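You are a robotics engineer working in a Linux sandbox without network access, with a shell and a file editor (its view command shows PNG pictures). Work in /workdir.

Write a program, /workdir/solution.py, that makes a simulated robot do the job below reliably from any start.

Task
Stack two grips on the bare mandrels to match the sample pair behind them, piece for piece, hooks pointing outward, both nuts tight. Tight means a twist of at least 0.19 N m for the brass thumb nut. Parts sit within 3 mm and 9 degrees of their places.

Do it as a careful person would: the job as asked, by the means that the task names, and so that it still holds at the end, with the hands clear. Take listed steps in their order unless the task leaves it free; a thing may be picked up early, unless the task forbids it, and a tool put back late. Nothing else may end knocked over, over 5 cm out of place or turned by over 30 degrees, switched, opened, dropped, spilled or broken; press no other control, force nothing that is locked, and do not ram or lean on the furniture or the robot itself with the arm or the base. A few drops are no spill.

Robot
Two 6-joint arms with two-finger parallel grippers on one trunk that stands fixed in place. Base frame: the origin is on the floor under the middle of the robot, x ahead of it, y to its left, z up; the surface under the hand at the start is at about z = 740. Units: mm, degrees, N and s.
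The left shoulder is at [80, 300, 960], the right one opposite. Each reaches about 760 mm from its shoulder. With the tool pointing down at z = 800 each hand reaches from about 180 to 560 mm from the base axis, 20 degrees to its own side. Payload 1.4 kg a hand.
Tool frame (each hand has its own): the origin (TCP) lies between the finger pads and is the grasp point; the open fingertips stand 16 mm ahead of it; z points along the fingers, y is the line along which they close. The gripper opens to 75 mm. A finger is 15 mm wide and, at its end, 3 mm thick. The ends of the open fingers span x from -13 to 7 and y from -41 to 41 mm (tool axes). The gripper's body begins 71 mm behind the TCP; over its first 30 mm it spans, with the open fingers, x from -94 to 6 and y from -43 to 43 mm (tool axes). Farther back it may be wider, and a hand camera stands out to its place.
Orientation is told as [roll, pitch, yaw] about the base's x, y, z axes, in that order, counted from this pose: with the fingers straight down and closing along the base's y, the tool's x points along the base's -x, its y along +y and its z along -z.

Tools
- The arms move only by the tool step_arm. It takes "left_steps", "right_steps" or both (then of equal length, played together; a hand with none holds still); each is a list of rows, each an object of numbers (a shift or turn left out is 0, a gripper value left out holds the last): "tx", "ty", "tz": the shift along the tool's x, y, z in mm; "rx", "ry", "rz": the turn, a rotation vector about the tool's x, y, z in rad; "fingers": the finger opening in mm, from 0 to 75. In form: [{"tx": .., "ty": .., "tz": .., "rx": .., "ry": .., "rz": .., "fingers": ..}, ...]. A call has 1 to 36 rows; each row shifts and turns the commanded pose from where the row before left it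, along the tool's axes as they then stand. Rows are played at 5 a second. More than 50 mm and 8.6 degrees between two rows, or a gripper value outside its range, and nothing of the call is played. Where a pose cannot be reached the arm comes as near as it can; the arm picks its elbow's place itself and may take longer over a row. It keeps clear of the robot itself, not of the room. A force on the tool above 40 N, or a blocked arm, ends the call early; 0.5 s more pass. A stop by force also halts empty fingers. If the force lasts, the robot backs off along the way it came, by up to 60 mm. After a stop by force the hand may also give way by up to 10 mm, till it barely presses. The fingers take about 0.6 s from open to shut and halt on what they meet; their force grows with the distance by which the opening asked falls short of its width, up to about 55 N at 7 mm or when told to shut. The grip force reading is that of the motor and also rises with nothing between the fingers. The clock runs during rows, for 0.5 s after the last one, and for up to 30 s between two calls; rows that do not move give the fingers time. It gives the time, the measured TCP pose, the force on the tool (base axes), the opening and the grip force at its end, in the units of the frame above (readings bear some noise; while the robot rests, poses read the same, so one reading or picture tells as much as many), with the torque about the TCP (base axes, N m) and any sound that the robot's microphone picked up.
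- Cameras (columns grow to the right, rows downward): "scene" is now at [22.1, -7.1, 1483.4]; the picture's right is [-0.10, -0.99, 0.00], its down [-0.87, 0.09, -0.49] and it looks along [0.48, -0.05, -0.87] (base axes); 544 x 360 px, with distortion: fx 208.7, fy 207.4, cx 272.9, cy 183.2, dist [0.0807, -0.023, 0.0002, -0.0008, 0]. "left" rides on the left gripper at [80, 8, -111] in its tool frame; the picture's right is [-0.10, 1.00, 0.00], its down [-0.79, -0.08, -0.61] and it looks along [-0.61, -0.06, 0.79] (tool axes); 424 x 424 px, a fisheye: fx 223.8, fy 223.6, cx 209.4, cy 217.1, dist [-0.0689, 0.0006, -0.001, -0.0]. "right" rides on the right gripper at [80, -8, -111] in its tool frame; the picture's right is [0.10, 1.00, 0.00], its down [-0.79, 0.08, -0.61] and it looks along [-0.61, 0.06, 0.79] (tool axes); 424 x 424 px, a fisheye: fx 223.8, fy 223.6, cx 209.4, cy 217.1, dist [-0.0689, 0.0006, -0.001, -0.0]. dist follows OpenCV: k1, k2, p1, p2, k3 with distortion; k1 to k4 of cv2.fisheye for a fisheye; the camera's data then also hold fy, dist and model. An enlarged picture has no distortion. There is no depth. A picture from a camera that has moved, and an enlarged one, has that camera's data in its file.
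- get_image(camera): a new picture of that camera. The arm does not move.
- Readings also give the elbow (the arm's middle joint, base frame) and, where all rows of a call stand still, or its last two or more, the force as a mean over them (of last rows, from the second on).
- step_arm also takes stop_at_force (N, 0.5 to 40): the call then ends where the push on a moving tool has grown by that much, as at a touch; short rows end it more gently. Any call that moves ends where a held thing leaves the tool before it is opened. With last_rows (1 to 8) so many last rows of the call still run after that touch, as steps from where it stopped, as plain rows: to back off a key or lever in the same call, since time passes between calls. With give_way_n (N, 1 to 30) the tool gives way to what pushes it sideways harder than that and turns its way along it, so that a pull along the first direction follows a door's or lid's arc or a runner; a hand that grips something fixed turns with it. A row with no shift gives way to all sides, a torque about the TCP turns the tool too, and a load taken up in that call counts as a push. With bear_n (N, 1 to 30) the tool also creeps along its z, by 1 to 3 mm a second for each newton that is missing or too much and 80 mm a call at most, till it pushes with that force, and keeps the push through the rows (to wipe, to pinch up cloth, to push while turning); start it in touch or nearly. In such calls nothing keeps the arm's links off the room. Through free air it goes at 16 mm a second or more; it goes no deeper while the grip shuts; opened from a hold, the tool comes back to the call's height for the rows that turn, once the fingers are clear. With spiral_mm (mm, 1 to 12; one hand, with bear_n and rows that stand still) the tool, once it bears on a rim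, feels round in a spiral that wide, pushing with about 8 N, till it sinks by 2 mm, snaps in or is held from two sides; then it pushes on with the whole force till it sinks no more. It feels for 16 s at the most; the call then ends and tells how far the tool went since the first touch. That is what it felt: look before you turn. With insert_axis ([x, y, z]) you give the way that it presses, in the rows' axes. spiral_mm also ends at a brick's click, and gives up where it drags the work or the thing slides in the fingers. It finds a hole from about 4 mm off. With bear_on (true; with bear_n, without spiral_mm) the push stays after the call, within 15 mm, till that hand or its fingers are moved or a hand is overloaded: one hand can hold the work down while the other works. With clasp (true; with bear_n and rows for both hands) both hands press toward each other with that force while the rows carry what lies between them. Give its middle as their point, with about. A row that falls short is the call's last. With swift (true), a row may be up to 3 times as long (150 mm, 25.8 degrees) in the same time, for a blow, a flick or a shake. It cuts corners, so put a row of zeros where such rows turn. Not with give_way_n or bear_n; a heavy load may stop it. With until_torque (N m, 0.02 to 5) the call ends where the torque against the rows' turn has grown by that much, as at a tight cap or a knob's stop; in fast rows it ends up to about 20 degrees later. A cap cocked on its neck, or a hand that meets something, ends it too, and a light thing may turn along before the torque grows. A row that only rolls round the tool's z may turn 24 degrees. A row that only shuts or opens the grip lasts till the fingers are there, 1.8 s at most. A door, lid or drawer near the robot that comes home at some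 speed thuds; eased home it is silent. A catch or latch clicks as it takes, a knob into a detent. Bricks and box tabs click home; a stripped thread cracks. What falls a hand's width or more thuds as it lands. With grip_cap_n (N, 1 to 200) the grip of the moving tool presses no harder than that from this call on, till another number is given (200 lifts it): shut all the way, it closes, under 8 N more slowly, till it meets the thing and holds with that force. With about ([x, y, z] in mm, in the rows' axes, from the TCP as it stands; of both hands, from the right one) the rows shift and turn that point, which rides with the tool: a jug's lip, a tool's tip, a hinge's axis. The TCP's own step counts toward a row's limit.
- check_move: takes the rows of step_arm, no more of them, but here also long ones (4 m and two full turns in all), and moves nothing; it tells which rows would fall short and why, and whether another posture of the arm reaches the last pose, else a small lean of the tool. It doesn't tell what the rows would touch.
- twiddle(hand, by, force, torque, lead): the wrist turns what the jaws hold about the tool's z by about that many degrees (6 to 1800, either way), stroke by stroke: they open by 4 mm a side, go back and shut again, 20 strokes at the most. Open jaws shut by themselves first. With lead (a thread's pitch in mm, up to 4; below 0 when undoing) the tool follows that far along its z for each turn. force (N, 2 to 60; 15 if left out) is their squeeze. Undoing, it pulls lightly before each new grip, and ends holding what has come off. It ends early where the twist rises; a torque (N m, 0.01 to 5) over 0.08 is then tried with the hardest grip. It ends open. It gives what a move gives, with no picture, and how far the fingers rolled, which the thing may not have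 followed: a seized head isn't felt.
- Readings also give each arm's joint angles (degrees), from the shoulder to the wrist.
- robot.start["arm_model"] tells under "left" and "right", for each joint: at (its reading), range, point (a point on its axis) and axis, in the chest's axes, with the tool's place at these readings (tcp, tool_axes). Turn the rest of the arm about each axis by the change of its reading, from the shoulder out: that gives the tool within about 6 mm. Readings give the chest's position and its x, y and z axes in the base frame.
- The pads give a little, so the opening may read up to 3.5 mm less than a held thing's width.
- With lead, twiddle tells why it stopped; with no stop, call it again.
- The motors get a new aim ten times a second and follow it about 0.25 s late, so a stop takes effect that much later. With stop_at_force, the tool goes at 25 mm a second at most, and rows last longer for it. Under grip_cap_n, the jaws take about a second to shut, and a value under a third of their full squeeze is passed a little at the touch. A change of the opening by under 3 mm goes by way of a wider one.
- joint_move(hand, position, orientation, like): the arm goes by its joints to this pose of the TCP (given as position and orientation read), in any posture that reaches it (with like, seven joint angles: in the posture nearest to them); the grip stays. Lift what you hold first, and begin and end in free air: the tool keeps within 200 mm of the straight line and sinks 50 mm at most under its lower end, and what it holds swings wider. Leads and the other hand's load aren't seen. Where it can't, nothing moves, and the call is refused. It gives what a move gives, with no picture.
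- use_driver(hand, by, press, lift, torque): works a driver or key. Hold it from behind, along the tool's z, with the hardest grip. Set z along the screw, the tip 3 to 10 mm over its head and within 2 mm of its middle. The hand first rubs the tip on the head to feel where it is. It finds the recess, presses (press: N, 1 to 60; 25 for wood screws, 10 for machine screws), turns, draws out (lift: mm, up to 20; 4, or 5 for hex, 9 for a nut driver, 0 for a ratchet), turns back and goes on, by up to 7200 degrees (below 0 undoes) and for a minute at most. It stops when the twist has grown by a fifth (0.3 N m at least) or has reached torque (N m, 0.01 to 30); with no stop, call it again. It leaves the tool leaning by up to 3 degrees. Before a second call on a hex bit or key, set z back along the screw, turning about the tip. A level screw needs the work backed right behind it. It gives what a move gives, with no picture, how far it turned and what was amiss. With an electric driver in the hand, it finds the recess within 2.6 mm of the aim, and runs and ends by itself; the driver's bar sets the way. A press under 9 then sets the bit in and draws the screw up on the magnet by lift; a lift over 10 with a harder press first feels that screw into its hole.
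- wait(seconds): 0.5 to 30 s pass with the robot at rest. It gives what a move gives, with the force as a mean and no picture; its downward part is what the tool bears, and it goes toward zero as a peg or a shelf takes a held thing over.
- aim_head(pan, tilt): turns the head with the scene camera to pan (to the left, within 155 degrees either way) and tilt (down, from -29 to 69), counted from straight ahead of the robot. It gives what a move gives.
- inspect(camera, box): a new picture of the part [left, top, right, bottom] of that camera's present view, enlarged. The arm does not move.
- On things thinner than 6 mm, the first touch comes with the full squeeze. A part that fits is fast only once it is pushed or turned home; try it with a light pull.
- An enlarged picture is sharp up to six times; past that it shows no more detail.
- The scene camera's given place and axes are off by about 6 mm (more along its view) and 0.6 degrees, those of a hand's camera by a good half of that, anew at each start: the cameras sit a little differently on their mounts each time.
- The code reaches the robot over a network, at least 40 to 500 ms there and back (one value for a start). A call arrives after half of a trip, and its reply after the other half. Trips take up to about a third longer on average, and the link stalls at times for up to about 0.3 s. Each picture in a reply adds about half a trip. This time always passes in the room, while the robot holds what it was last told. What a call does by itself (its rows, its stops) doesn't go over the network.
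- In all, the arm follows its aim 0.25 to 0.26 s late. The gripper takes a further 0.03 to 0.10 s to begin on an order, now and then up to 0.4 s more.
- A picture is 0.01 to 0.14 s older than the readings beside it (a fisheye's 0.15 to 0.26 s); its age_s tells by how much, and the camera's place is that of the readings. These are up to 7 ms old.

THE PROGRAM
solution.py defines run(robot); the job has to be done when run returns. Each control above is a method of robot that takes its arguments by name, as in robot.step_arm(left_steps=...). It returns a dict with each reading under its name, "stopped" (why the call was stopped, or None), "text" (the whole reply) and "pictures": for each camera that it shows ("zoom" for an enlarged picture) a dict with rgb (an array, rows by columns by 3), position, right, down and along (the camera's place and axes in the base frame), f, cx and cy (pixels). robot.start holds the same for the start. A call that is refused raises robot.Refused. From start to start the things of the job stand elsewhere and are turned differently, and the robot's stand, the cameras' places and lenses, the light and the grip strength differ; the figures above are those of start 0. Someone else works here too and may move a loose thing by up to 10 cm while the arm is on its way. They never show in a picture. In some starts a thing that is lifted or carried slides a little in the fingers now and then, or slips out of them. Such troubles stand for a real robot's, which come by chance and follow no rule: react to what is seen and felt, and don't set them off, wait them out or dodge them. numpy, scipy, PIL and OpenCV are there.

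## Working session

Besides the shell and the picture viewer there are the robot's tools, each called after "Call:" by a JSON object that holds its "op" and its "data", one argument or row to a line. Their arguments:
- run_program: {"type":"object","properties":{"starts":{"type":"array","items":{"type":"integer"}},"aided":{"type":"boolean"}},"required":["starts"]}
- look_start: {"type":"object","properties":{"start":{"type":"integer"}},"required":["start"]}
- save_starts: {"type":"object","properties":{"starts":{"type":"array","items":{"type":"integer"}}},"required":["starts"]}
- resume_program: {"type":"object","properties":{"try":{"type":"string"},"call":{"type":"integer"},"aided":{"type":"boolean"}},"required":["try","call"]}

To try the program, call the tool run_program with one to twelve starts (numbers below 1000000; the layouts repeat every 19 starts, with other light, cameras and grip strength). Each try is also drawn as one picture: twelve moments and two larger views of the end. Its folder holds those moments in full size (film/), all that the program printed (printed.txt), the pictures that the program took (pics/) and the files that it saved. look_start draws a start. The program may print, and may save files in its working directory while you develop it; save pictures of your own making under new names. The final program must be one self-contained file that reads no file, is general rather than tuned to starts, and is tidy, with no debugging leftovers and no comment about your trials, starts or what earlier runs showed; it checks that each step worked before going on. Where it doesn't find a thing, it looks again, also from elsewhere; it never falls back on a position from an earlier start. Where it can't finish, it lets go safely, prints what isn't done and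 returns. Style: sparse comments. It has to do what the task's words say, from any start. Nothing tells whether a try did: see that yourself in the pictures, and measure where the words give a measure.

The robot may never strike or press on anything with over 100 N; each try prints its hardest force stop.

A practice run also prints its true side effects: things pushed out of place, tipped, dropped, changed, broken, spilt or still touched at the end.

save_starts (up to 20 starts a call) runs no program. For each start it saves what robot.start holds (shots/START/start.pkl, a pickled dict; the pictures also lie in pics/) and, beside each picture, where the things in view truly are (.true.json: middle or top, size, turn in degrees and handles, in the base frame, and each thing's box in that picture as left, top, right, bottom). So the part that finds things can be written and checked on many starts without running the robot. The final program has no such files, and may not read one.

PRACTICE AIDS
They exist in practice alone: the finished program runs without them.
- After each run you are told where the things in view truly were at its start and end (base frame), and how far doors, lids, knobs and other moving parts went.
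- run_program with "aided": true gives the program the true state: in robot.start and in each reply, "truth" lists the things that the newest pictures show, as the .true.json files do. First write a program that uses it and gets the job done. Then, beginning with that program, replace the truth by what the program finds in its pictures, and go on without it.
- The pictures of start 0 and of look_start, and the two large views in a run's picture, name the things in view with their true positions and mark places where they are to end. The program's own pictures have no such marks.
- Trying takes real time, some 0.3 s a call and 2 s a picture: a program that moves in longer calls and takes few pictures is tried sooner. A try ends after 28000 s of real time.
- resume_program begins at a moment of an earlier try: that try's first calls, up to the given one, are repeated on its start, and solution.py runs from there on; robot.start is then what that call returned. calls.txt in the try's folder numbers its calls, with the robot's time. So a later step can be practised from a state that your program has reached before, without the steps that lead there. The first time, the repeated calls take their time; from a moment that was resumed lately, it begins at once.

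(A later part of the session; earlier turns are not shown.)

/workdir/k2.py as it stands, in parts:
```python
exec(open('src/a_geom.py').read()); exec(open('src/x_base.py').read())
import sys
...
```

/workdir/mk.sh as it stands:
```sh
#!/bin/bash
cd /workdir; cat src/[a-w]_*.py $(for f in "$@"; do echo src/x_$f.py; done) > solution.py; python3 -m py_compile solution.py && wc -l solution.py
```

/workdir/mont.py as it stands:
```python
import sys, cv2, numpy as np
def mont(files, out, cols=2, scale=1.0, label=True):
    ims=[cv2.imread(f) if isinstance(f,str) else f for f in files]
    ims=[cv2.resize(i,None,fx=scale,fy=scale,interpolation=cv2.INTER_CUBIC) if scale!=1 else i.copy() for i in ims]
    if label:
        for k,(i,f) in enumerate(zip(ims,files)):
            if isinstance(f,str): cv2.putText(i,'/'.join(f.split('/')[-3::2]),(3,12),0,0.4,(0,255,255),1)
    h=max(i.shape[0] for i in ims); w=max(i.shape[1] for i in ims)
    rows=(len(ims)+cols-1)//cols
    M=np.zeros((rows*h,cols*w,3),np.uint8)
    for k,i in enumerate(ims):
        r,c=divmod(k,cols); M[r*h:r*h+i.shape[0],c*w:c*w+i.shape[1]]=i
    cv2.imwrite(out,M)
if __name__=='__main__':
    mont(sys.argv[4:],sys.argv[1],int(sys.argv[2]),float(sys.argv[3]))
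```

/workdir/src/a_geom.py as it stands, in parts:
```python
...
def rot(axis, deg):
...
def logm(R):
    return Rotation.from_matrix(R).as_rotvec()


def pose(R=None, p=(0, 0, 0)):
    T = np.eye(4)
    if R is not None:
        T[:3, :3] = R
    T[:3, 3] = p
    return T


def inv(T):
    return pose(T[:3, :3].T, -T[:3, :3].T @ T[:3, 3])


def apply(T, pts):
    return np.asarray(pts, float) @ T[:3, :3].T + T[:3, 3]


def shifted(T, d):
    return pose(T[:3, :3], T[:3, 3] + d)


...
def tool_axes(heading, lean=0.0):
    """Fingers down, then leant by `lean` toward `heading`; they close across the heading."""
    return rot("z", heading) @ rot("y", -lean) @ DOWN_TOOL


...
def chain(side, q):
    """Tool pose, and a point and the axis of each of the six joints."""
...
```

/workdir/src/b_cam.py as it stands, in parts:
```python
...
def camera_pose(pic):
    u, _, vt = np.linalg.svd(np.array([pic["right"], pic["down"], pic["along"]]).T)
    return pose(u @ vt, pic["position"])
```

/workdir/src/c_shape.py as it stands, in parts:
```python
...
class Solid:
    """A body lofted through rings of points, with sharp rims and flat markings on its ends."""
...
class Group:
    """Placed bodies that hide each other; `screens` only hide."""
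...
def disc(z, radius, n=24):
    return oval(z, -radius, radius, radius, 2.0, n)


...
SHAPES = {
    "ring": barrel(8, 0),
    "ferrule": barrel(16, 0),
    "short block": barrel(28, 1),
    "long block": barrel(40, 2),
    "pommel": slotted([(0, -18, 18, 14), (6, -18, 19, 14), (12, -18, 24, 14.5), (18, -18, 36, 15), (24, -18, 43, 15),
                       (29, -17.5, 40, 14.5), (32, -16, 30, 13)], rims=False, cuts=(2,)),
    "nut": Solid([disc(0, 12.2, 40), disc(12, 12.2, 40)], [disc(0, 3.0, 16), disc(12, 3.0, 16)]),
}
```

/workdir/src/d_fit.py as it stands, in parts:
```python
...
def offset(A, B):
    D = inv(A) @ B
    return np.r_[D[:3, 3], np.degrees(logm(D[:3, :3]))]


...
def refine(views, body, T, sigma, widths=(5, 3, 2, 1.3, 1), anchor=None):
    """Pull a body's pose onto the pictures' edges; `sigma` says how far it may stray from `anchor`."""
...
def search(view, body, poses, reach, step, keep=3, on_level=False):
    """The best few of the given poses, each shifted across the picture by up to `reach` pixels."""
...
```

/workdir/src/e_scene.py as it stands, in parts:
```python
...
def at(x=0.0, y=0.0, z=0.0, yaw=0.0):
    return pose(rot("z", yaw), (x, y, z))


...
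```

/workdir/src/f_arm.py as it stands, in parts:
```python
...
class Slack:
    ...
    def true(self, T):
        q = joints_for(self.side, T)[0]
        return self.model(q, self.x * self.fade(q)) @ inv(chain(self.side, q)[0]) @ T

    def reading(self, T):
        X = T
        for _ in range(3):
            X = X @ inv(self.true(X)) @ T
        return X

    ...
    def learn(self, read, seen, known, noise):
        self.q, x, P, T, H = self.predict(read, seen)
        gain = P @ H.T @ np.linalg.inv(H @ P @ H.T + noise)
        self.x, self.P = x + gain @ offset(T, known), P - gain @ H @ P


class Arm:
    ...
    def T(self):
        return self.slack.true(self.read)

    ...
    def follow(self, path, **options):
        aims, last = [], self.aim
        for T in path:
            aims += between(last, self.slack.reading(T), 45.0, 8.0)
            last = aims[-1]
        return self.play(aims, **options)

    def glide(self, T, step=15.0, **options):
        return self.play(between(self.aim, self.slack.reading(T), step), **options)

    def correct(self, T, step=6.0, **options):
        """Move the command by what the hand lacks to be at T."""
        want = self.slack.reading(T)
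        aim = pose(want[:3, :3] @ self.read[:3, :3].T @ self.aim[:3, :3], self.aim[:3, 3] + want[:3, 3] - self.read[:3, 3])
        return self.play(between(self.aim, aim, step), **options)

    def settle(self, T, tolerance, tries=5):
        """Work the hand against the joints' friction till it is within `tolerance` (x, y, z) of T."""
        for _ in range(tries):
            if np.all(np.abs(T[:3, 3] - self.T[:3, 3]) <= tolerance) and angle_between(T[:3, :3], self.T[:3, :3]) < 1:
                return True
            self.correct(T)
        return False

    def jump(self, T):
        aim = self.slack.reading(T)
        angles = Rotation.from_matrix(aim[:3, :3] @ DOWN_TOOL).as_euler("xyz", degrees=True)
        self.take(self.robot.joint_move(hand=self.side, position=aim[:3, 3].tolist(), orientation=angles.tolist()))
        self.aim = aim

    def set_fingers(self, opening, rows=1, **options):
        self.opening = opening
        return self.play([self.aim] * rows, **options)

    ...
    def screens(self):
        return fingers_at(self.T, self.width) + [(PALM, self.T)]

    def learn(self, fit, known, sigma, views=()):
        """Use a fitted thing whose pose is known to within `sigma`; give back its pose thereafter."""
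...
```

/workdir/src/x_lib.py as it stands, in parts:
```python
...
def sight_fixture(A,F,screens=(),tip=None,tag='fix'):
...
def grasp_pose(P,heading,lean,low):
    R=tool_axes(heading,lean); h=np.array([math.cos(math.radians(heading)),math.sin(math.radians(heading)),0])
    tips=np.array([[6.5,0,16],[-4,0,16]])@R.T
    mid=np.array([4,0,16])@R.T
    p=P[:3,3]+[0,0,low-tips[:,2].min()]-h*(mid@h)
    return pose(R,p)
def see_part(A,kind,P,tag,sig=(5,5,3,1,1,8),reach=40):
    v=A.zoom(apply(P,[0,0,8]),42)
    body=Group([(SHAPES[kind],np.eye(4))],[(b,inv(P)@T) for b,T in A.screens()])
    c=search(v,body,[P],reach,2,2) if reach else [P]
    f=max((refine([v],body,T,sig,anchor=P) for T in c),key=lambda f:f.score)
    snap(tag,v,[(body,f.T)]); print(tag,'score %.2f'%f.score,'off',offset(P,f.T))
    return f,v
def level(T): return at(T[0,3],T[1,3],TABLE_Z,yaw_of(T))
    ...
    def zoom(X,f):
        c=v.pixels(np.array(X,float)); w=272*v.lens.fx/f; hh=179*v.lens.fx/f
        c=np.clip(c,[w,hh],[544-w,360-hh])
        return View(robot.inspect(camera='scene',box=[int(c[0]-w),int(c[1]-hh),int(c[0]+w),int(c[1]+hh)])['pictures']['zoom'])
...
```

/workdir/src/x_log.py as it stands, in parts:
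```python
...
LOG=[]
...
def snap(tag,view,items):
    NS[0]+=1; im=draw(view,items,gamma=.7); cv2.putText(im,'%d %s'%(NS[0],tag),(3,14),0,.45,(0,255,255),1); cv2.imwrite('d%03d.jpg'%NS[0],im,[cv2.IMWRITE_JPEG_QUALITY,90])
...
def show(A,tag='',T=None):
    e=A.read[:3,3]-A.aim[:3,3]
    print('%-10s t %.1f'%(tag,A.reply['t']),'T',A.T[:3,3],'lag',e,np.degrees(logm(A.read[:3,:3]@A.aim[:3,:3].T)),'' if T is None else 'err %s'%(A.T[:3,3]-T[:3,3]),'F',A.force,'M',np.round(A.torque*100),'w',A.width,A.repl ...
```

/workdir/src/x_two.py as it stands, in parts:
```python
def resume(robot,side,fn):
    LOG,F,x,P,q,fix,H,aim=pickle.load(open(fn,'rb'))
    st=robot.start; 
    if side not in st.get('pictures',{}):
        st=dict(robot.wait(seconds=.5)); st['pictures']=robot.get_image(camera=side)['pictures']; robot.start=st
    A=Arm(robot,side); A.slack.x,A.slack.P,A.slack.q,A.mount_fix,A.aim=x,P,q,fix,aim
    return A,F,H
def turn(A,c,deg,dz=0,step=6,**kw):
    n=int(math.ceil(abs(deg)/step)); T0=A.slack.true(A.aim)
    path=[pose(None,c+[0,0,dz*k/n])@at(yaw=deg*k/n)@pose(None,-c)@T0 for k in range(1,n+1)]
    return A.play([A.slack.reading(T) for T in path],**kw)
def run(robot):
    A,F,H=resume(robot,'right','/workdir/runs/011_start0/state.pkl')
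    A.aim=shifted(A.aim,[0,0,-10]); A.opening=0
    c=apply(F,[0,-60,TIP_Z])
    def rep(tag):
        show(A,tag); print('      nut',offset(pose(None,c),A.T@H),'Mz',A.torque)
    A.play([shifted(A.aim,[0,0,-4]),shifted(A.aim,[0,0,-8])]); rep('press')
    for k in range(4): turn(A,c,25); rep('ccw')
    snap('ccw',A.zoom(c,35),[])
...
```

```bash
cd /workdir/runs/012_start0; head -8 printed.txt | cut -c1-200; python3 ../../mont.py ../../v/a.png 3 1 d001.jpg d002.jpg d003.jpg; python3 - <<'E'
import pickle,numpy as np
np.set_printoptions(precision=2,suppress=True,linewidth=200)
q0,D=pickle.load(open('joints.pkl','rb')); print(q0)
sg=np.array([1,-1,1,1,1,1.])
for t,qc,qm,qr in D: print('%-8s %5.2f'%(t,(qc-q0)[0]),(qm-qc)*sg,(qr-qc)*sg)
E
```

```text
press      t 107.5 T [499.1 -66.2 909.1] lag [-0.8  0.6  5. ] [ 0.2 -0.3 -0.1]  F [6.1 3.3 4.5] M [-10.  16.  -1.] w 23.9 21.6  
      nut [ -0.7   1.5 -10.    0.4  -0.3 -19.6] Mz [-0.1  0.2 -0. ]
ccw        t 109.1 T [503.5 -67.  908.9] lag [3.6 0.2 4.6] [ 0.1 -1.3 -1.8]  F [-4.4 -1.2 -0.1] M [-12.   6. -30.] w 23.9 21.6  
      nut [  3.9   1.  -10.2   0.2  -1.4   3.7] Mz [-0.1  0.1 -0.3]
ccw        t 111.2 T [507.3 -62.9 909.4] lag [7.4 4.6 5.2] [ 0.7 -2.4 -0.7]  F [3.  2.7 0.7] M [-11.   3.  -7.] w 22.5 21.6  
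      nut [ 7.7  5.4 -9.7  0.1 -2.5 29.9] Mz [-0.1  0.  -0.1]
ccw        t 112.8 T [511.9 -52.7 911.5] lag [0. 0. 0.] [0. 0. 0.]  F [5.4 2.9 2. ] M [ 2. -1. 13.] w 0.0 42.2 stopped in row 5 (right hand): the held thing left the tool; the commanded pose is now th
      nut [12.6 16.3 -7.4  0.8 -5.  49.5] Mz [ 0.  -0.   0.1]
[ 26.37  53.46  36.48  80.29  69.77 -62.68]
ramp      0.15 [-0.32  0.17 -0.02  0.73  0.05  0.05] [-0.32  0.21 -0.03  0.76  0.08  0.03]
ramp      0.30 [-0.23  0.04  0.26  0.81  0.03 -0.  ] [-0.27  0.06  0.32  0.81  0.03 -0.02]
ramp      0.45 [-0.4  -0.05  0.26  0.67 -0.17 -0.2 ] [-0.42  0.01  0.37  0.56 -0.22 -0.17]
ramp      0.60 [-0.56  0.03  0.58  0.49 -0.31 -0.34] [-0.57 -0.04  0.42  0.61 -0.37 -0.32]
ramp      0.75 [-0.4  -0.23 -0.45  1.22 -0.08 -0.31] [-0.42 -0.39 -0.63  1.36 -0.12 -0.37]
ramp      0.90 [-0.47 -0.02  0.66  0.65 -0.25 -0.35] [-0.47 -0.14  0.32  0.81 -0.27 -0.42]
ramp      1.05 [-0.51  0.17  0.97  0.43 -0.43 -0.42] [-0.52  0.11  0.87  0.46 -0.42 -0.47]
ramp      1.20 [-0.38  0.28  0.68  0.51 -0.17 -0.15] [-0.37  0.16  0.42  0.71 -0.17 -0.22]
ramp      1.35 [-0.46  0.19  0.78  0.36 -0.31 -0.2 ] [-0.42  0.11  0.67  0.46 -0.22 -0.17]
ramp      1.50 [-0.56  0.2   0.96  0.35 -0.28 -0.39] [-0.57  0.06  0.72  0.51 -0.37 -0.42]
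ramp      1.35 [-0.64 -0.01 -0.04  1.04 -0.23 -0.3 ] [-0.62  0.11  0.17  0.96 -0.22 -0.27]
ramp      1.20 [-0.59 -0.2  -0.73  1.35 -0.12 -0.13] [-0.57  0.06 -0.28  1.11 -0.17 -0.12]
ramp      1.05 [-0.3   0.03 -0.27  1.25  0.03  0.06] [-0.32  0.01 -0.23  1.26  0.08  0.03]
ramp      0.90 [-0.3   0.02  0.1   0.89 -0.09  0.2 ] [-0.27 -0.04  0.02  1.01 -0.17  0.18]
ramp      0.75 [-0.33 -0.22 -0.89  1.51 -0.01  0.17] [-0.32 -0.29 -0.93  1.56  0.08  0.13]
ramp      0.60 [-0.37  0.44  1.22  0.24 -0.09 -0.05] [-0.37  0.36  1.12  0.31 -0.07 -0.12]
ramp      0.45 [-0.16  0.51  0.38  0.58  0.08  0.1 ] [-0.12  0.41  0.17  0.76  0.08  0.03]
ramp      0.30 [-0.16 -0.06 -0.61  1.32  0.27  0.16] [-0.17  0.06 -0.48  1.21  0.23  0.08]
ramp      0.15 [-0.26  0.23  0.49  0.66  0.08  0.16] [-0.22  0.41  0.87  0.46  0.08  0.23]
ramp      0.00 [-0.17  0.52  0.64  0.58  0.3   0.29] [-0.17  0.46  0.62  0.61  0.23  0.28]
ramp     -0.15 [-0.19  0.37  0.04  1.    0.1  -0.04] [-0.22  0.31 -0.03  1.06  0.08 -0.07]
ramp     -0.30 [-0.18 -0.03 -0.73  1.51  0.26 -0.11] [-0.17  0.16 -0.38  1.31  0.23 -0.02]
ramp     -0.45 [-0.29  0.49  0.89  0.43  0.13  0.03] [-0.32  0.41  0.67  0.56  0.18  0.03]
ramp     -0.60 [-0.15  0.3   0.13  0.86  0.31  0.17] [-0.17  0.26  0.12  0.91  0.33  0.18]
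ramp     -0.75 [-0.27  0.41  0.52  0.66  0.16  0.19] [-0.22  0.41  0.47  0.66  0.18  0.23]
from+     0.00 [-0.25  0.3  -0.29  1.39  0.26 -0.02] [-0.27  0.36 -0.18  1.31  0.23 -0.02]
from+     0.00 [-0.34  0.16  0.4   0.63  0.11  0.16] [-0.37  0.06  0.22  0.81  0.13  0.18]
from+     0.00 [-0.2  -0.76 -1.82  2.06  0.16 -0.13] [-0.27 -0.64 -1.48  1.91  0.13 -0.12]
from-     0.00 [-0.67 -0.19  0.33  0.46 -0.49 -0.57] [-0.67 -0.34  0.12  0.61 -0.47 -0.62]
from-     0.00 [-0.7  -0.64 -1.04  1.36 -0.48 -0.49] [-0.67 -0.84 -1.48  1.61 -0.47 -0.52]
from-     0.00 [-0.73 -0.67 -0.4   0.91 -0.47 -0.78] [-0.77 -0.64 -0.38  0.91 -0.47 -0.82]
dither    0.00 [-0.53 -0.33 -0.51  1.03 -0.21 -0.21] [-0.57 -0.24 -0.28  0.91 -0.17 -0.12]
dither    0.00 [-0.43 -0.76 -1.08  1.42 -0.22 -0.28] [-0.47 -0.84 -1.18  1.51 -0.27 -0.32]
dither    0.00 [-0.53 -0.91 -1.59  1.93 -0.17 -0.34] [-0.47 -0.74 -1.38  1.71 -0.07 -0.22]
dither2   0.00 [-0.5  -0.45 -0.39  0.89 -0.26 -0.21] [-0.47 -0.54 -0.58  1.01 -0.27 -0.22]
dither2   0.00 [-0.42 -0.96 -1.15  1.45 -0.19 -0.14] [-0.47 -0.84 -0.98  1.31 -0.17 -0.12]
dither2   0.00 [-0.47 -0.86 -0.97  1.32 -0.04 -0.36] [-0.47 -1.04 -1.28  1.51 -0.07 -0.42]
```

View /workdir/v/a.png

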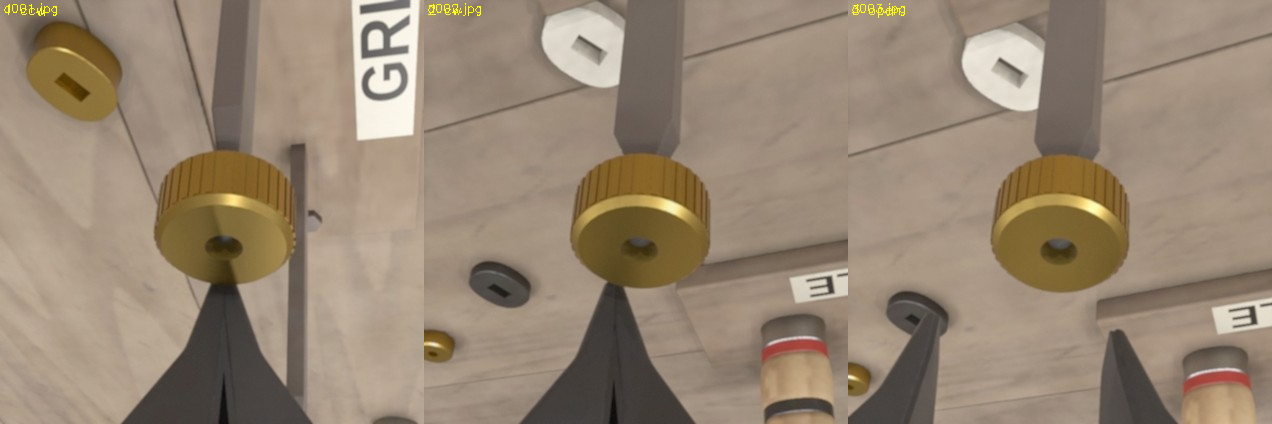

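```bash
cd /workdir; head -16 runs/005_start0/printed.txt | cut -c1-130; python3 - <<'E'
exec(open('dev.py').read())
q0,D=pickle.load(open('runs/012_start0/joints.pkl','rb'))
Rr=rot('z',-q0[0])
for t,qc,qm,qr in D:
    Tc,Pc,_=chain('right',qc); Tm,Pm,_=chain('right',qm)
    print('%-8s %5.2f'%(t,(qc-q0)[0]),Rr@(Tm-Tc)[:3,3],Rr@np.degrees(logm(Tm[:3,:3]@Tc[:3,:3].T)),Rr@(Pm[3]-Pc[3]))
E
```

```text
jm t 5.4 cmd [ 330. -250.  960.] err [ 0.6  0.9 -0.1] [ 0.5 -0.3  0.2] F [-4.7, -1.7, -1.8] w 75.0 0.0 None
still t 6.2 cmd [ 330. -250.  960.] err [0.7 0.6 0. ] [ 0.4 -0.4  0.1] F [-1.4, -0.9, -0.6] w 75.0 0.0 None
still t 7.0 cmd [ 330. -250.  960.] err [0.7 0.6 0. ] [ 0.4 -0.4  0.1] F [-1.2, -0.7, -0.6] w 75.0 0.0 None
still t 7.8 cmd [ 330. -250.  960.] err [0.7 0.6 0. ] [ 0.4 -0.4  0.1] F [-1.1, -1.5, -0.9] w 75.0 0.0 None
go t 9.7 cmd [ 430. -120.  950.] err [-1.5 -2.9  1. ] [-0.1  0.  -0.6] F [-0.5, 0.3, -1.8] w 75.0 0.0 None
ax0 1 t 10.5 cmd [ 431. -120.  950.] err [-1.6 -2.1  0.7] [-0.1 -0.1 -0.6] F [-1.3, -0.5, 2.0] w 75.0 0.1 None
ax0 1 t 11.4 cmd [ 432. -120.  950.] err [-1.8 -1.2  0.6] [-0.1 -0.1 -0.5] F [-1.1, -0.1, -1.1] w 75.0 0.0 None
ax0 1 t 12.2 cmd [ 433. -120.  950.] err [-1.4 -1.2  0.9] [-0.1 -0.2 -0.5] F [-0.4, -0.2, 0.5] w 75.0 0.0 None
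ax0 1 t 12.9 cmd [ 434. -120.  950.] err [-1.2 -1.4  1.1] [-0.  -0.3 -0.5] F [-3.7, -1.1, -1.2] w 75.0 0.1 None
ax0 -1 t 13.8 cmd [ 433. -120.  950.] err [-0.7 -0.9  1.1] [-0.1 -0.3 -0.4] F [-0.7, 0.0, -0.7] w 75.0 0.0 None
ax0 -1 t 14.6 cmd [ 432. -120.  950.] err [ 0.1 -0.5  1.1] [-0.1 -0.3 -0.4] F [0.5, 0.7, 0.2] w 75.0 0.3 None
ax0 -1 t 15.4 cmd [ 431. -120.  950.] err [ 1.1 -0.5  1. ] [-0.  -0.3 -0.4] F [0.5, 0.2, 0.3] w 75.0 0.0 None
ax0 -1 t 16.2 cmd [ 430. -120.  950.] err [ 0.7 -1.6 -0.5] [-0.2 -0.  -0.4] F [4.5, 2.7, 1.9] w 75.0 0.2 None
ax1 1 t 17.0 cmd [ 430. -119.  950.] err [ 0.6 -1.4 -0.7] [-0.2 -0.  -0.3] F [0.5, 0.2, 0.9] w 75.0 0.1 None
ax1 1 t 17.8 cmd [ 430. -118.  950.] err [ 0.4 -2.  -0.7] [-0.2 -0.  -0.3] F [0.1, -0.4, -0.2] w 75.0 0.0 None
ax1 1 t 18.6 cmd [ 430. -117.  950.] err [-0.4 -1.9 -0.7] [-0.1  0.  -0.1] F [-1.6, 0.5, -0.2] w 75.0 0.1 None
ramp      0.15 [-2.85 -2.89  1.23] [-0.04  0.55 -0.37] [-0.66 -2.65  1.43]
ramp      0.30 [-4.16 -2.1  -1.12] [-0.03  1.03 -0.23] [ 0.12 -1.93 -0.79]
ramp      0.45 [-3.4  -3.   -1.77] [ 0.14  0.91 -0.18] [ 0.49 -3.3  -1.53]
ramp      0.60 [-3.49 -4.02 -2.42] [ 0.26  0.92 -0.2 ] [ 0.51 -4.65 -2.23]
ramp      0.75 [-3.49 -3.3  -0.18] [ 0.02  0.9  -0.09] [ 0.44 -3.28  0.08]
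ramp      0.90 [-4.47 -3.43 -3.24] [ 0.18  1.21 -0.1 ] [ 0.8  -3.86 -2.98]
ramp      1.05 [-4.42 -3.28 -2.99] [ 0.35  1.09 -0.05] [ 0.4  -4.21 -2.83]
ramp      1.20 [-4.   -2.85 -0.86] [ 0.13  0.86 -0.22] [-0.33 -3.14 -0.69]
ramp      1.35 [-3.63 -3.17 -1.92] [ 0.26  0.88 -0.24] [ 0.13 -3.83 -1.8 ]
ramp      1.50 [-4.01 -4.12 -2.69] [ 0.21  0.99 -0.16] [ 0.3  -4.61 -2.53]
ramp      1.35 [-3.85 -4.96 -0.12] [ 0.17  0.93 -0.34] [ 0.11 -5.32  0.04]
ramp      1.20 [-3.15 -4.72  1.34] [ 0.09  0.78 -0.45] [ 0.09 -4.85  1.51]
ramp      1.05 [-4.37 -2.74  1.11] [-0.04  0.98 -0.36] [-0.35 -2.53  1.35]
ramp      0.90 [-4.12 -2.26 -0.54] [ 0.1   1.04 -0.47] [ 0.08 -2.46 -0.31]
ramp      0.75 [-3.67 -2.77  1.82] [ 0.03  0.9  -0.49] [-0.08 -2.73  2.05]
ramp      0.60 [-4.61 -2.91 -2.02] [ 0.08  1.01 -0.3 ] [-0.39 -3.03 -1.76]
ramp      0.45 [-3.5  -1.61  2.23] [-0.07  0.49 -0.27] [-1.54 -1.34  2.4 ]
ramp      0.30 [-3.71 -2.1   1.78] [-0.24  0.82 -0.35] [-0.41 -1.3   2.12]
ramp      0.15 [-4.29 -2.4  -0.57] [-0.06  0.97 -0.42] [-0.37 -2.12 -0.24]
ramp      0.00 [-4.41 -2.25  1.08] [-0.26  0.8  -0.48] [-1.32 -1.39  1.43]
ramp     -0.15 [-4.13 -1.96  2.52] [-0.1   0.66 -0.17] [-1.38 -1.59  2.8 ]
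ramp     -0.30 [-3.98 -2.37  2.47] [-0.27  0.78 -0.12] [-0.67 -1.53  2.86]
ramp     -0.45 [-4.4  -2.83 -0.29] [-0.12  0.85 -0.33] [-0.93 -2.38  0.08]
ramp     -0.60 [-4.02 -2.12  1.45] [-0.27  0.76 -0.36] [-1.01 -1.24  1.84]
ramp     -0.75 [-4.31 -2.74  0.68] [-0.11  0.84 -0.48] [-1.03 -2.27  1.06]
from+     0.00 [-4.77 -2.97  3.28] [-0.26  0.8  -0.28] [-1.48 -2.11  3.65]
from+     0.00 [-3.87 -3.19 -0.72] [-0.08  0.92 -0.51] [-0.22 -2.8  -0.39]
from+     0.00 [-3.2  -2.29  1.28] [-0.18  0.96 -0.11] [ 0.91 -1.71  1.68]
from-     0.00 [-2.53 -4.52 -3.12] [ 0.4   0.78 -0.07] [ 1.03 -5.58 -2.96]
from-     0.00 [-2.21 -4.79 -0.82] [ 0.4   0.78 -0.17] [ 1.28 -5.83 -0.67]
from-     0.00 [-2.17 -5.15 -3.92] [0.35 0.91 0.07] [ 2.08 -6.07 -3.69]
dither    0.00 [-2.62 -4.03 -0.72] [ 0.18  0.79 -0.3 ] [ 0.71 -4.43 -0.5 ]
dither    0.00 [-2.62 -3.14 -1.72] [ 0.17  1.   -0.13] [ 1.7  -3.56 -1.43]
dither    0.00 [-3.15 -4.21 -0.82] [ 0.13  1.12 -0.19] [ 1.71 -4.46 -0.47]
dither2   0.00 [-2.44 -3.67 -2.12] [ 0.22  0.87 -0.27] [ 1.26 -4.21 -1.89]
dither2   0.00 [-2.71 -3.09 -3.12] [ 0.17  1.21 -0.25] [ 2.4  -3.48 -2.77]
dither2   0.00 [-2.53 -4.08 -3.12] [-0.01  1.09 -0.13] [ 2.2  -3.95 -2.73]
```

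```bash
cd /workdir && tail -3 runs/012_start0/calls.txt && python3 - <<'E'
s=open('src/c_shape.py').read()
s=s.replace('''Solid([disc(0, 12.2, 40), disc(12, 12.2, 40)], [disc(0, 3.0, 16), disc(12, 3.0, 16)]),''','''Solid([disc(z, r, 40) for z, r in ((0, 10.8), (1.2, 12.1), (10.8, 12.1), (12, 10.8))],
                 [disc(0, 3.2, 16), disc(12, 3.2, 16)], gap=1.5),''')
open('src/c_shape.py','w').write(s)
s=open('src/x_two.py').read()
open('src/x_lib.py','a').write(s[:s.index('def run(robot)')])
E
cat > src/x_three.py <<'E'
def run(robot):
    A,F,H=resume(robot,'right','/workdir/runs/011_start0/state.pkl'); F=shifted(F,[0,0,1])
    c=apply(F,[0,-60,134])
    def G(hd,z,lean=25):
        R=tool_axes(hd,lean); return pose(R,c+[0,0,z]-R@[0,0,16])
    A.jump(shifted(G(80,0),[0,0,40])); A.opening=40
    nut=pose(None,c)
    def look(tag):
        nonlocal nut
        v=A.zoom(c,38); body=Group([(SHAPES['nut'],np.eye(4))],[(b,inv(nut)@T) for b,T in A.screens()])
        f=max((refine([v],body,T,[3,3,3,1,1,.1],anchor=nut) for T in search(v,body,[nut],40,2,2)),key=lambda f:f.score)
        snap(tag,v,[(body,f.T)]); LOG.append((tag,v.rgb.astype(np.uint8),v.lens,v.C,f.T,A.T,A.width))
        print(tag,'%.2f'%f.score,offset(pose(None,c),f.T),[(t['centre'],t['yaw']) for t in robot.get_image(camera='scene')['truth'] if 'nut' in t['name']] if tag!='x' else '')
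        return f,v
    f,v=look('x'); sight_fixture(A,F,[(SHAPES['nut'],f.T)],v)
    A.glide(G(80,5)); A.settle(G(80,5),[.7,.7,2]); look('pre')
    for s in range(4):
        A.set_fingers(0,grip_cap_n=20); show(A,'shut')
        for k in range(4): turn(A,c,-27); show(A,'cw',G(80-27*(k+1),5))
        A.set_fingers(36); turn(A,c,108,step=8); A.settle(G(80,5),[1,1,2]); look('s%d'%s)
    pickle.dump((0,F,A.slack.x,A.slack.P,A.slack.q,A.mount_fix,H,A.aim),open('state.pkl','wb'))
    A.glide(shifted(A.T,[0,0,40]))
    P=at(308,-294,740,115); P=shifted(P,[4.5,-7,0])
    A.opening=50
    for lean in (0,20,40,-20,10,30):
        X=grasp_pose(P,0,lean,0)
        A.glide(shifted(X,[0,0,170]),30) if lean==0 else None
        A.glide(shifted(X,[0,0,25]),20)
        f,v=see_part(A,'ring',P,'t'); P=level(A.learn(f,level(f.T),[100,100,.2,.1,.1,100]))
        X=grasp_pose(P,0,lean,0)
        A.glide(shifted(X,[0,0,8])); A.glide(shifted(X,[0,0,-5]),2); show(A,'touch%d'%lean,X)
        f,v=see_part(A,'ring',P,'t',reach=10); LOG.append(('ring',v.rgb.astype(np.uint8),v.lens,v.C,f.T,A.T,A.width))
        P2=A.learn(f,level(f.T),[100,100,.1,.1,.1,100]); show(A,'   now',X)
        print('   tips in ring frame',apply(inv(f.T)@A.T,[[6.5,25,16],[6.5,-25,16],[-4,25,16],[-4,-25,16]])[:,2])
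        A.glide(shifted(X,[0,0,25]),20)
    for l in LOG: l[2].__class__=Lens
    pickle.dump([(a,b,vars(c),d,e,f,g) for a,b,c,d,e,f,g in LOG],open('log.pkl','wb'))
E
./mk.sh log lib three
```

```text
158 179.7 s step_arm
159 183.1 s step_arm
160 186.5 s step_arm
882 solution.py
```

Call:
{"op": "resume_program", "data": {
  "try": "012_start0",
  "call": 125,
  "aided": true
}}

```text
start 0: the program crashed; ended at 180 s after 37 calls; force stops 0; side effects: gr nut a is still touched; picture: runs/013_start0/film.png
truly, at the start (base frame, mm): brass ferrule middle [578.0, 14.0, 748.0], turned 123.0 degrees; black horn ring middle [673.0, -214.0, 744.0], turned -156.0 degrees; white bone ring middle [550.0, -107.0, 744.0], turned 37.0 degrees; dark grip block middle [399.0, -75.0, 760.0], turned 84.0 degrees; white bone ring middle [345.0, -464.0, 744.0], turned 78.0 degrees; black horn ring middle [292.0, 237.0, 744.0], turned -147.0 degrees; dark hooked pommel middle [396.0, 93.0, 756.0], turned -99.0 degrees; brass end ring middle [334.0, -386.0, 744.0], turned -64.0 degrees; steel ferrule middle [450.0, 367.0, 748.0], turned -29.0 degrees; red resin ring middle [566.0, -250.0, 744.0], turned 12.0 degrees; pale grip block middle [557.0, 262.0, 754.0], turned -148.0 degrees; black horn ring middle [429.0, -176.0, 744.0], turned 177.0 degrees; pale grip block middle [355.0, -4.0, 754.0], turned 156.0 degrees; red resin ring middle [308.0, -294.0, 744.0], turned 115.0 degrees; pale hooked pommel middle [560.0, 380.0, 756.0], turned 64.0 degrees; brass thumb nut middle [438.0, -340.0, 746.0], turned 30.0 degrees
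truly, at the end (base frame, mm): brass ferrule middle [578.0, 14.0, 748.0], turned 123.0 degrees; black horn ring middle [673.0, -214.0, 744.0], turned -156.0 degrees; white bone ring middle [550.0, -107.0, 744.0], turned 37.0 degrees; dark grip block middle [399.0, -75.0, 760.0], turned 84.0 degrees; black horn ring middle [292.0, 237.0, 744.0], turned -147.0 degrees; dark hooked pommel middle [396.0, 93.0, 756.0], turned -99.0 degrees; brass end ring middle [334.0, -386.0, 744.0], turned -64.0 degrees; steel ferrule middle [450.0, 367.0, 748.0], turned -29.0 degrees; red resin ring middle [566.0, -250.0, 744.0], turned 12.0 degrees; pale grip block middle [557.0, 262.0, 754.0], turned -148.0 degrees; black horn ring middle [495.0, -60.0, 760.0], turned -90.0 degrees; pale grip block middle [355.0, -4.0, 754.0], turned 156.0 degrees; red resin ring middle [308.0, -294.0, 744.0], turned 115.0 degrees; pale hooked pommel middle [560.0, 380.0, 756.0], turned 64.0 degrees; brass thumb nut middle [495.0, -60.0, 895.0], turned 89.0 degrees; brass thumb nut middle [718.0, -287.0, 746.0], turned 137.0 degrees
16.1  
s0 0.62 [-1.2 -1.  -1.   0.1  0.   0. ] [([495.0, -60.0, 895.0], -94.0)]
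shut       t 158.1 T [497.8 -73.4 908.2] lag [-2.5  1.8 -0.4] [0.1 0.4 0.2]  F [-6.9 -3.2  1.1] M [ 2. -9. -1.] w 24.0 16.5  
cw         t 159.7 T [495.8 -71.5 908.9] lag [-1.   2.6  0.4] [0.6 0.4 0.3] err [-0.8  1.1 -0.6] F [5.  2.2 1.8] M [2. 9. 9.] w 24.0 16.4  
cw         t 161.3 T [494.1 -69.6 908.6] lag [0.  2.1 0.1] [0.8 0.1 0.8] err [-0.5  0.6 -0.9] F [3.9 1.9 1.3] M [-2. 11.  7.] w 24.0 17.0  
cw         t 163.0 T [492.9 -65.8 908.6] lag [0.1 2.4 0.1] [ 0.8 -0.2  0.3] err [-1.   1.3 -0.9] F [-2.2 -2.5 -0.3] M [12.  5.  7.] w 24.0 16.6  
cw         t 164.6 T [493.7 -62.9 908.3] lag [ 0.5  1.6 -0.2] [0.8 0.3 0.2] err [-1.   1.1 -1.2] F [-3.3 -3.9 -0.4] M [ 15. -11.   3.] w 24.0 16.4  
s1 0.61 [-2.1  0.4  0.1 -0.1 -0.1  0. ] [([495.0, -60.0, 895.0], 160.0)]
shut       t 174.8 T [497.5 -74.  910.4] lag [-1.5 -2.1 -0.4] [-0.1  0.6 -0.2]  F [-11.   -4.1   0. ] M [  9. -13.  -1.] w 23.7 16.0  
cw         t 176.4 T [494.9 -71.2 911. ] lag [-2.2 -0.5  0.3] [0.1 0.9 0.5] err [-1.7  1.4  1.5] F [1.7 1.8 1.7] M [-10.  -2.  10.] w 23.7 16.3  
cw         t 178.0 T [493.7 -69.5 910.8] lag [-2.2 -0.9 -0. ] [0.4 0.8 0.8] err [-0.9  0.7  1.3] F [-2.  -0.3 -0.3] M [ -2. -12.  14.] w 23.7 16.4  
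cw         t 179.7 T [493.7 -68.7 910.8] lag [-3.3 -0.5 -0.2] [ 1.1  1.3 11.1] err [-0.2 -1.5  1.3] F [-6.9 -2.2  0.3] M [ 5. -5.  6.] w 23.7 16.3  
Traceback (most recent call last):
  File "solution.py", line 864, in run
    for k in range(4): turn(A,c,-27); show(A,'cw',G(80-27*(k+1),5))
                       ~~~~^^^^^^^^^
  File "solution.py", line 845, in turn
    return A.play([A.slack.reading(T) for T in path],**kw)
           ~~~~~~^^^^^^^^^^^^^^^^^^^^^^^^^^^^^^^^^^^^^^^^^
  File "solution.py", line 641, in play
    values = [*D[:3, 3], *logm(D[:3, :3]), self.opening]
                          ~~~~^^^^^^^^^^^
  File "solution.py", line 29, in logm
    return Rotation.from_matrix(R).as_rotvec()
           ~~~~~~~~~~~~~~~~~~~~^^^
  File "scipy/spatial/transform/_rotation.pyx", line 1143, in scipy.spatial.transform._rotation.Rotation.from_matrix
ValueError: Non-positive determinant (left-handed or null coordinate frame) in rotation matrix 0: [[0. 0. 0.]
 [0. 0. 0.]
 [0. 0. 0.]].
```

```bash
cd /workdir && head -12 runs/013_start0/printed.txt | cut -c1-200; python3 - <<'E'
s=open('src/a_geom.py').read()
s=s.replace('''def inv(T):''','''def squared(R):
    u, _, vt = np.linalg.svd(R)
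    return u @ vt


def inv(T):''')
open('src/a_geom.py','w').write(s)
s=open('src/b_cam.py').read()
s=s.replace('''    u, _, vt = np.linalg.svd(np.array([pic["right"], pic["down"], pic["along"]]).T)
    return pose(u @ vt, pic["position"])''','''    return pose(squared(np.array([pic["right"], pic["down"], pic["along"]]).T), pic["position"])''')
open('src/b_cam.py','w').write(s)
s=open('src/f_arm.py').read()
s=s.replace('''            X = X @ inv(self.true(X)) @ T
        return X''','''            X = X @ inv(self.true(X)) @ T
        return pose(squared(X[:3, :3]), X[:3, 3])''')
s=s.replace('''aim = pose(want[:3, :3] @ self.read[:3, :3].T @ self.aim[:3, :3], self.aim[:3, 3] + want[:3, 3] - self.read[:3, 3])''','''aim = pose(squared(want[:3, :3] @ self.read[:3, :3].T @ self.aim[:3, :3]),
                   self.aim[:3, 3] + want[:3, 3] - self.read[:3, 3])''')
open('src/f_arm.py','w').write(s)
s=open('src/x_three.py').read()
s=s.replace("for s in range(4):","for s in range(22):").replace("""        for k in range(4): turn(A,c,-27); show(A,'cw',G(80-27*(k+1),5))
        A.set_fingers(36); turn(A,c,108,step=8); A.settle(G(80,5),[1,1,2]); look('s%d'%s)""","""        turn(A,c,-120); show(A,'cw'); hard=A.torque[2]>.25
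        A.set_fingers(36); A.follow([G(h,zz) for h in np.arange(-40,81,7.5)]); A.settle(G(80,zz),[1,1,2],2)
        if s%3==2 or hard: f,v=look('s%d'%s); zz=5+f.T[2,3]-c[2]
        if hard: break""").replace("look('pre')","look('pre'); zz=5")
open('src/x_three.py','w').write(s)
E
./mk.sh log lib three
```

```text
x 0.61 [-0.1 -1.6  0.9  0.   0.   0. ] 
fix score 0.47 off [ 0.8 -2.3  1.8 -0.7  0.3 -0.1] spread [1.3 1.4 1.2 0.4 0.3 0.3] sd [0.22, 1.66, 2.1, 1.46, 0.29, 0.25]
pre 0.61 [-0.9 -0.5 -0.1  0.2 -0.1  0. ] [([495.0, -60.0, 896.0], 13.0)]
shut       t 144.9 T [498.1 -74.1 908.8] lag [-2.2  1.1  0.2] [ 0.   0.4 -0.1]  F [8.7 3.1 2.9] M [-5.  7.  3.] w 24.1 16.3  
cw         t 146.5 T [495.7 -72.7 908.5] lag [-1.1  1.5  0. ] [0.8 0.5 0.6] err [-0.9 -0.  -1. ] F [-1.3 -1.4  0.7] M [-5.  3.  9.] w 24.2 16.7  
cw         t 148.3 T [493.4 -68.6 909.1] lag [-0.7  3.   0.6] [0.8 0.2 0.6] err [-1.2  1.6 -0.4] F [7.1 4.  2.3] M [-4. 11. 13.] w 24.2 16.2  
cw         t 149.9 T [493.2 -66.2 908.8] lag [0.4 2.  0.3] [0.8 0.1 0.6] err [-0.7  0.9 -0.7] F [2.2 1.3 2.3] M [-2. -9.  4.] w 24.2 16.7  
cw         t 151.5 T [493.4 -62.6 908.4] lag [ 0.2  1.9 -0.1] [0.5 0.1 0.3] err [-1.3  1.4 -1.1] F [-0.8 -1.5  0.4] M [ 4. -1. 14.] w 24.1 16.1  
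s0 0.62 [-1.2 -1.  -1.   0.1  0.   0. ] [([495.0, -60.0, 895.0], -94.0)]
shut       t 158.1 T [497.8 -73.4 908.2] lag [-2.5  1.8 -0.4] [0.1 0.4 0.2]  F [-6.9 -3.2  1.1] M [ 2. -9. -1.] w 24.0 16.5  
cw         t 159.7 T [495.8 -71.5 908.9] lag [-1.   2.6  0.4] [0.6 0.4 0.3] err [-0.8  1.1 -0.6] F [5.  2.2 1.8] M [2. 9. 9.] w 24.0 16.4  
cw         t 161.3 T [494.1 -69.6 908.6] lag [0.  2.1 0.1] [0.8 0.1 0.8] err [-0.5  0.6 -0.9] F [3.9 1.9 1.3] M [-2. 11.  7.] w 24.0 17.0  
889 solution.py
```

Call:
{"op": "resume_program", "data": {
  "try": "012_start0",
  "call": 125,
  "aided": true
}}

```text
start 0: the program ran to its end; ended at 478 s after 187 calls; force stops 0; side effects: none; picture: runs/014_start0/film.png
truly, at the start (base frame, mm): brass ferrule middle [578.0, 14.0, 748.0], turned 123.0 degrees; black horn ring middle [673.0, -214.0, 744.0], turned -156.0 degrees; white bone ring middle [550.0, -107.0, 744.0], turned 37.0 degrees; dark grip block middle [399.0, -75.0, 760.0], turned 84.0 degrees; white bone ring middle [345.0, -464.0, 744.0], turned 78.0 degrees; black horn ring middle [292.0, 237.0, 744.0], turned -147.0 degrees; dark hooked pommel middle [396.0, 93.0, 756.0], turned -99.0 degrees; brass end ring middle [334.0, -386.0, 744.0], turned -64.0 degrees; steel ferrule middle [450.0, 367.0, 748.0], turned -29.0 degrees; red resin ring middle [566.0, -250.0, 744.0], turned 12.0 degrees; pale grip block middle [557.0, 262.0, 754.0], turned -148.0 degrees; black horn ring middle [429.0, -176.0, 744.0], turned 177.0 degrees; pale grip block middle [355.0, -4.0, 754.0], turned 156.0 degrees; red resin ring middle [308.0, -294.0, 744.0], turned 115.0 degrees; pale hooked pommel middle [560.0, 380.0, 756.0], turned 64.0 degrees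; brass thumb nut middle [438.0, -340.0, 746.0], turned 30.0 degrees
truly, at the end (base frame, mm): brass ferrule middle [578.0, 14.0, 748.0], turned 123.0 degrees; black horn ring middle [673.0, -214.0, 744.0], turned -156.0 degrees; white bone ring middle [550.0, -107.0, 744.0], turned 37.0 degrees; dark grip block middle [399.0, -75.0, 760.0], turned 84.0 degrees; white bone ring middle [345.0, -464.0, 744.0], turned 78.0 degrees; black horn ring middle [292.0, 237.0, 744.0], turned -147.0 degrees; dark hooked pommel middle [396.0, 93.0, 756.0], turned -99.0 degrees; brass end ring middle [334.0, -386.0, 744.0], turned -64.0 degrees; steel ferrule middle [450.0, 367.0, 748.0], turned -29.0 degrees; red resin ring middle [566.0, -250.0, 744.0], turned 12.0 degrees; pale grip block middle [557.0, 262.0, 754.0], turned -148.0 degrees; black horn ring middle [495.0, -60.0, 760.0], turned -90.0 degrees; pale grip block middle [355.0, -4.0, 754.0], turned 156.0 degrees; red resin ring middle [308.0, -294.0, 744.0], turned 115.0 degrees; pale hooked pommel middle [560.0, 380.0, 756.0], turned 64.0 degrees; brass thumb nut middle [495.0, -60.0, 890.0], turned 19.0 degrees
] err [-0.2  4.9  2.8] F [-2.1 -0.3  7.8] M [-12.  -8.   2.] w 50.1 0.0  
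t score 0.54 off [-0.3 -0.3 -1.   0.3  0.   0.6]
   now     t 445.8 T [ 314.4 -298.8  759.2] lag [-0.2  4.8  7.9] [0.7 0.1 0.1] err [-0.3  4.8  3.2] F [-2.1 -0.3  7.8] M [-12.  -8.   2.] w 50.1 0.0  
   tips in ring frame [4.6 3.8 4.6 3.9]
t score 0.49 off [-0.6 -2.4  0.8  1.  -0.   0.9]
touch20    t 451.9 T [ 310.7 -299.9  760.4] lag [-0.9  3.1  8.2] [0.1 0.  0.2] err [-0.8  3.2  3.2] F [-4.9  1.3 17.4] M [-42.   6.  -8.] w 49.9 0.1  
t score 0.50 off [ 0.6  0.5 -0.4  0.9  0.   0.9]
   now     t 451.9 T [ 310.5 -300.1  760.7] lag [-0.9  3.1  8.2] [0.1 0.  0.2] err [-1.1  3.1  3.5] F [-4.9  1.3 17.4] M [-42.   6.  -8.] w 49.9 0.1  
   tips in ring frame [4.  3.6 7.8 7.3]
t score 0.51 off [0.2 1.2 1.3 1.  0.1 0.2]
touch40    t 457.4 T [ 307.5 -299.4  779.9] lag [ 2.2  3.6 29.5] [ 0.6 17.   0.6] err [ 2.7  4.  23.4] F [ 0.2  0.4 -0.4] M [1. 2. 2.] w 50.1 0.1  
t score 0.50 off [-0.4 -0.5  0.6  1.   0.  -0. ]
   now     t 457.4 T [ 307.5 -299.4  779.8] lag [ 2.2  3.6 29.5] [ 0.6 17.   0.6] err [ 2.7  3.9 23.4] F [ 0.2  0.4 -0.4] M [1. 2. 2.] w 50.1 0.1  
   tips in ring frame [22.3 21.5 26.6 25.7]
t score 0.61 off [ 2.2  5.7 -1.4 -0.1 -0.1 -1.2]
touch-20   t 464.5 T [ 320.5 -299.9  780.6] lag [ 5.3  3.5 29.7] [ 0.4 16.3  0.2] err [ 5.1  3.9 24.2] F [0.7 1.  1.8] M [-2.  9. -4.] w 50.1 0.1  
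t score 0.69 off [-0.3 -0.4 -1.3  0.1  0.   0.1]
   now     t 464.5 T [ 320.5 -299.8  781.1] lag [ 5.3  3.5 29.7] [ 0.4 16.3  0.2] err [ 5.2  4.  24.7] F [0.7 1.  1.8] M [-2.  9. -4.] w 50.1 0.1  
   tips in ring frame [33.5 33.2 27.3 27. ]
t score 0.57 off [-1.1 -2.3 -0.3  0.   0.1 -0.2]
touch10    t 470.8 T [ 314.4 -300.3  782.3] lag [ 4.5  3.1 31. ] [ 0.8 16.6  0.4] err [ 4.5  3.6 25.4] F [-1.4 -0.7  1.4] M [ 0.  3. -2.] w 50.1 0.0  
t score 0.55 off [-0.1 -0.5  0.3 -0.1  0.   0.4]
   now     t 470.8 T [ 314.4 -300.3  782.2] lag [ 4.5  3.1 31. ] [ 0.8 16.6  0.4] err [ 4.5  3.6 25.3] F [-1.4 -0.7  1.4] M [ 0.  3. -2.] w 50.1 0.0  
   tips in ring frame [27.1 26.5 25.9 25.3]
t score 0.55 off [-0.9 -3.5  0.6  0.4  0.1  0.9]
touch30    t 476.7 T [ 312.6 -298.9  782.7] lag [ 4.6  3.8 31.5] [ 0.5 16.4  0.6] err [ 4.8  4.3 25.6] F [1.1 0.1 0.3] M [0. 1. 2.] w 50.1 0.1  
t score 0.50 off [ 0.4  0.4  0.2  1.  -0.1  0.1]
   now     t 476.7 T [ 312.6 -298.9  782.8] lag [ 4.6  3.8 31.5] [ 0.5 16.4  0.6] err [ 4.8  4.3 25.7] F [1.1 0.1 0.3] M [0. 1. 2.] w 50.1 0.1  
   tips in ring frame [25.9 25.1 28.5 27.8]
```

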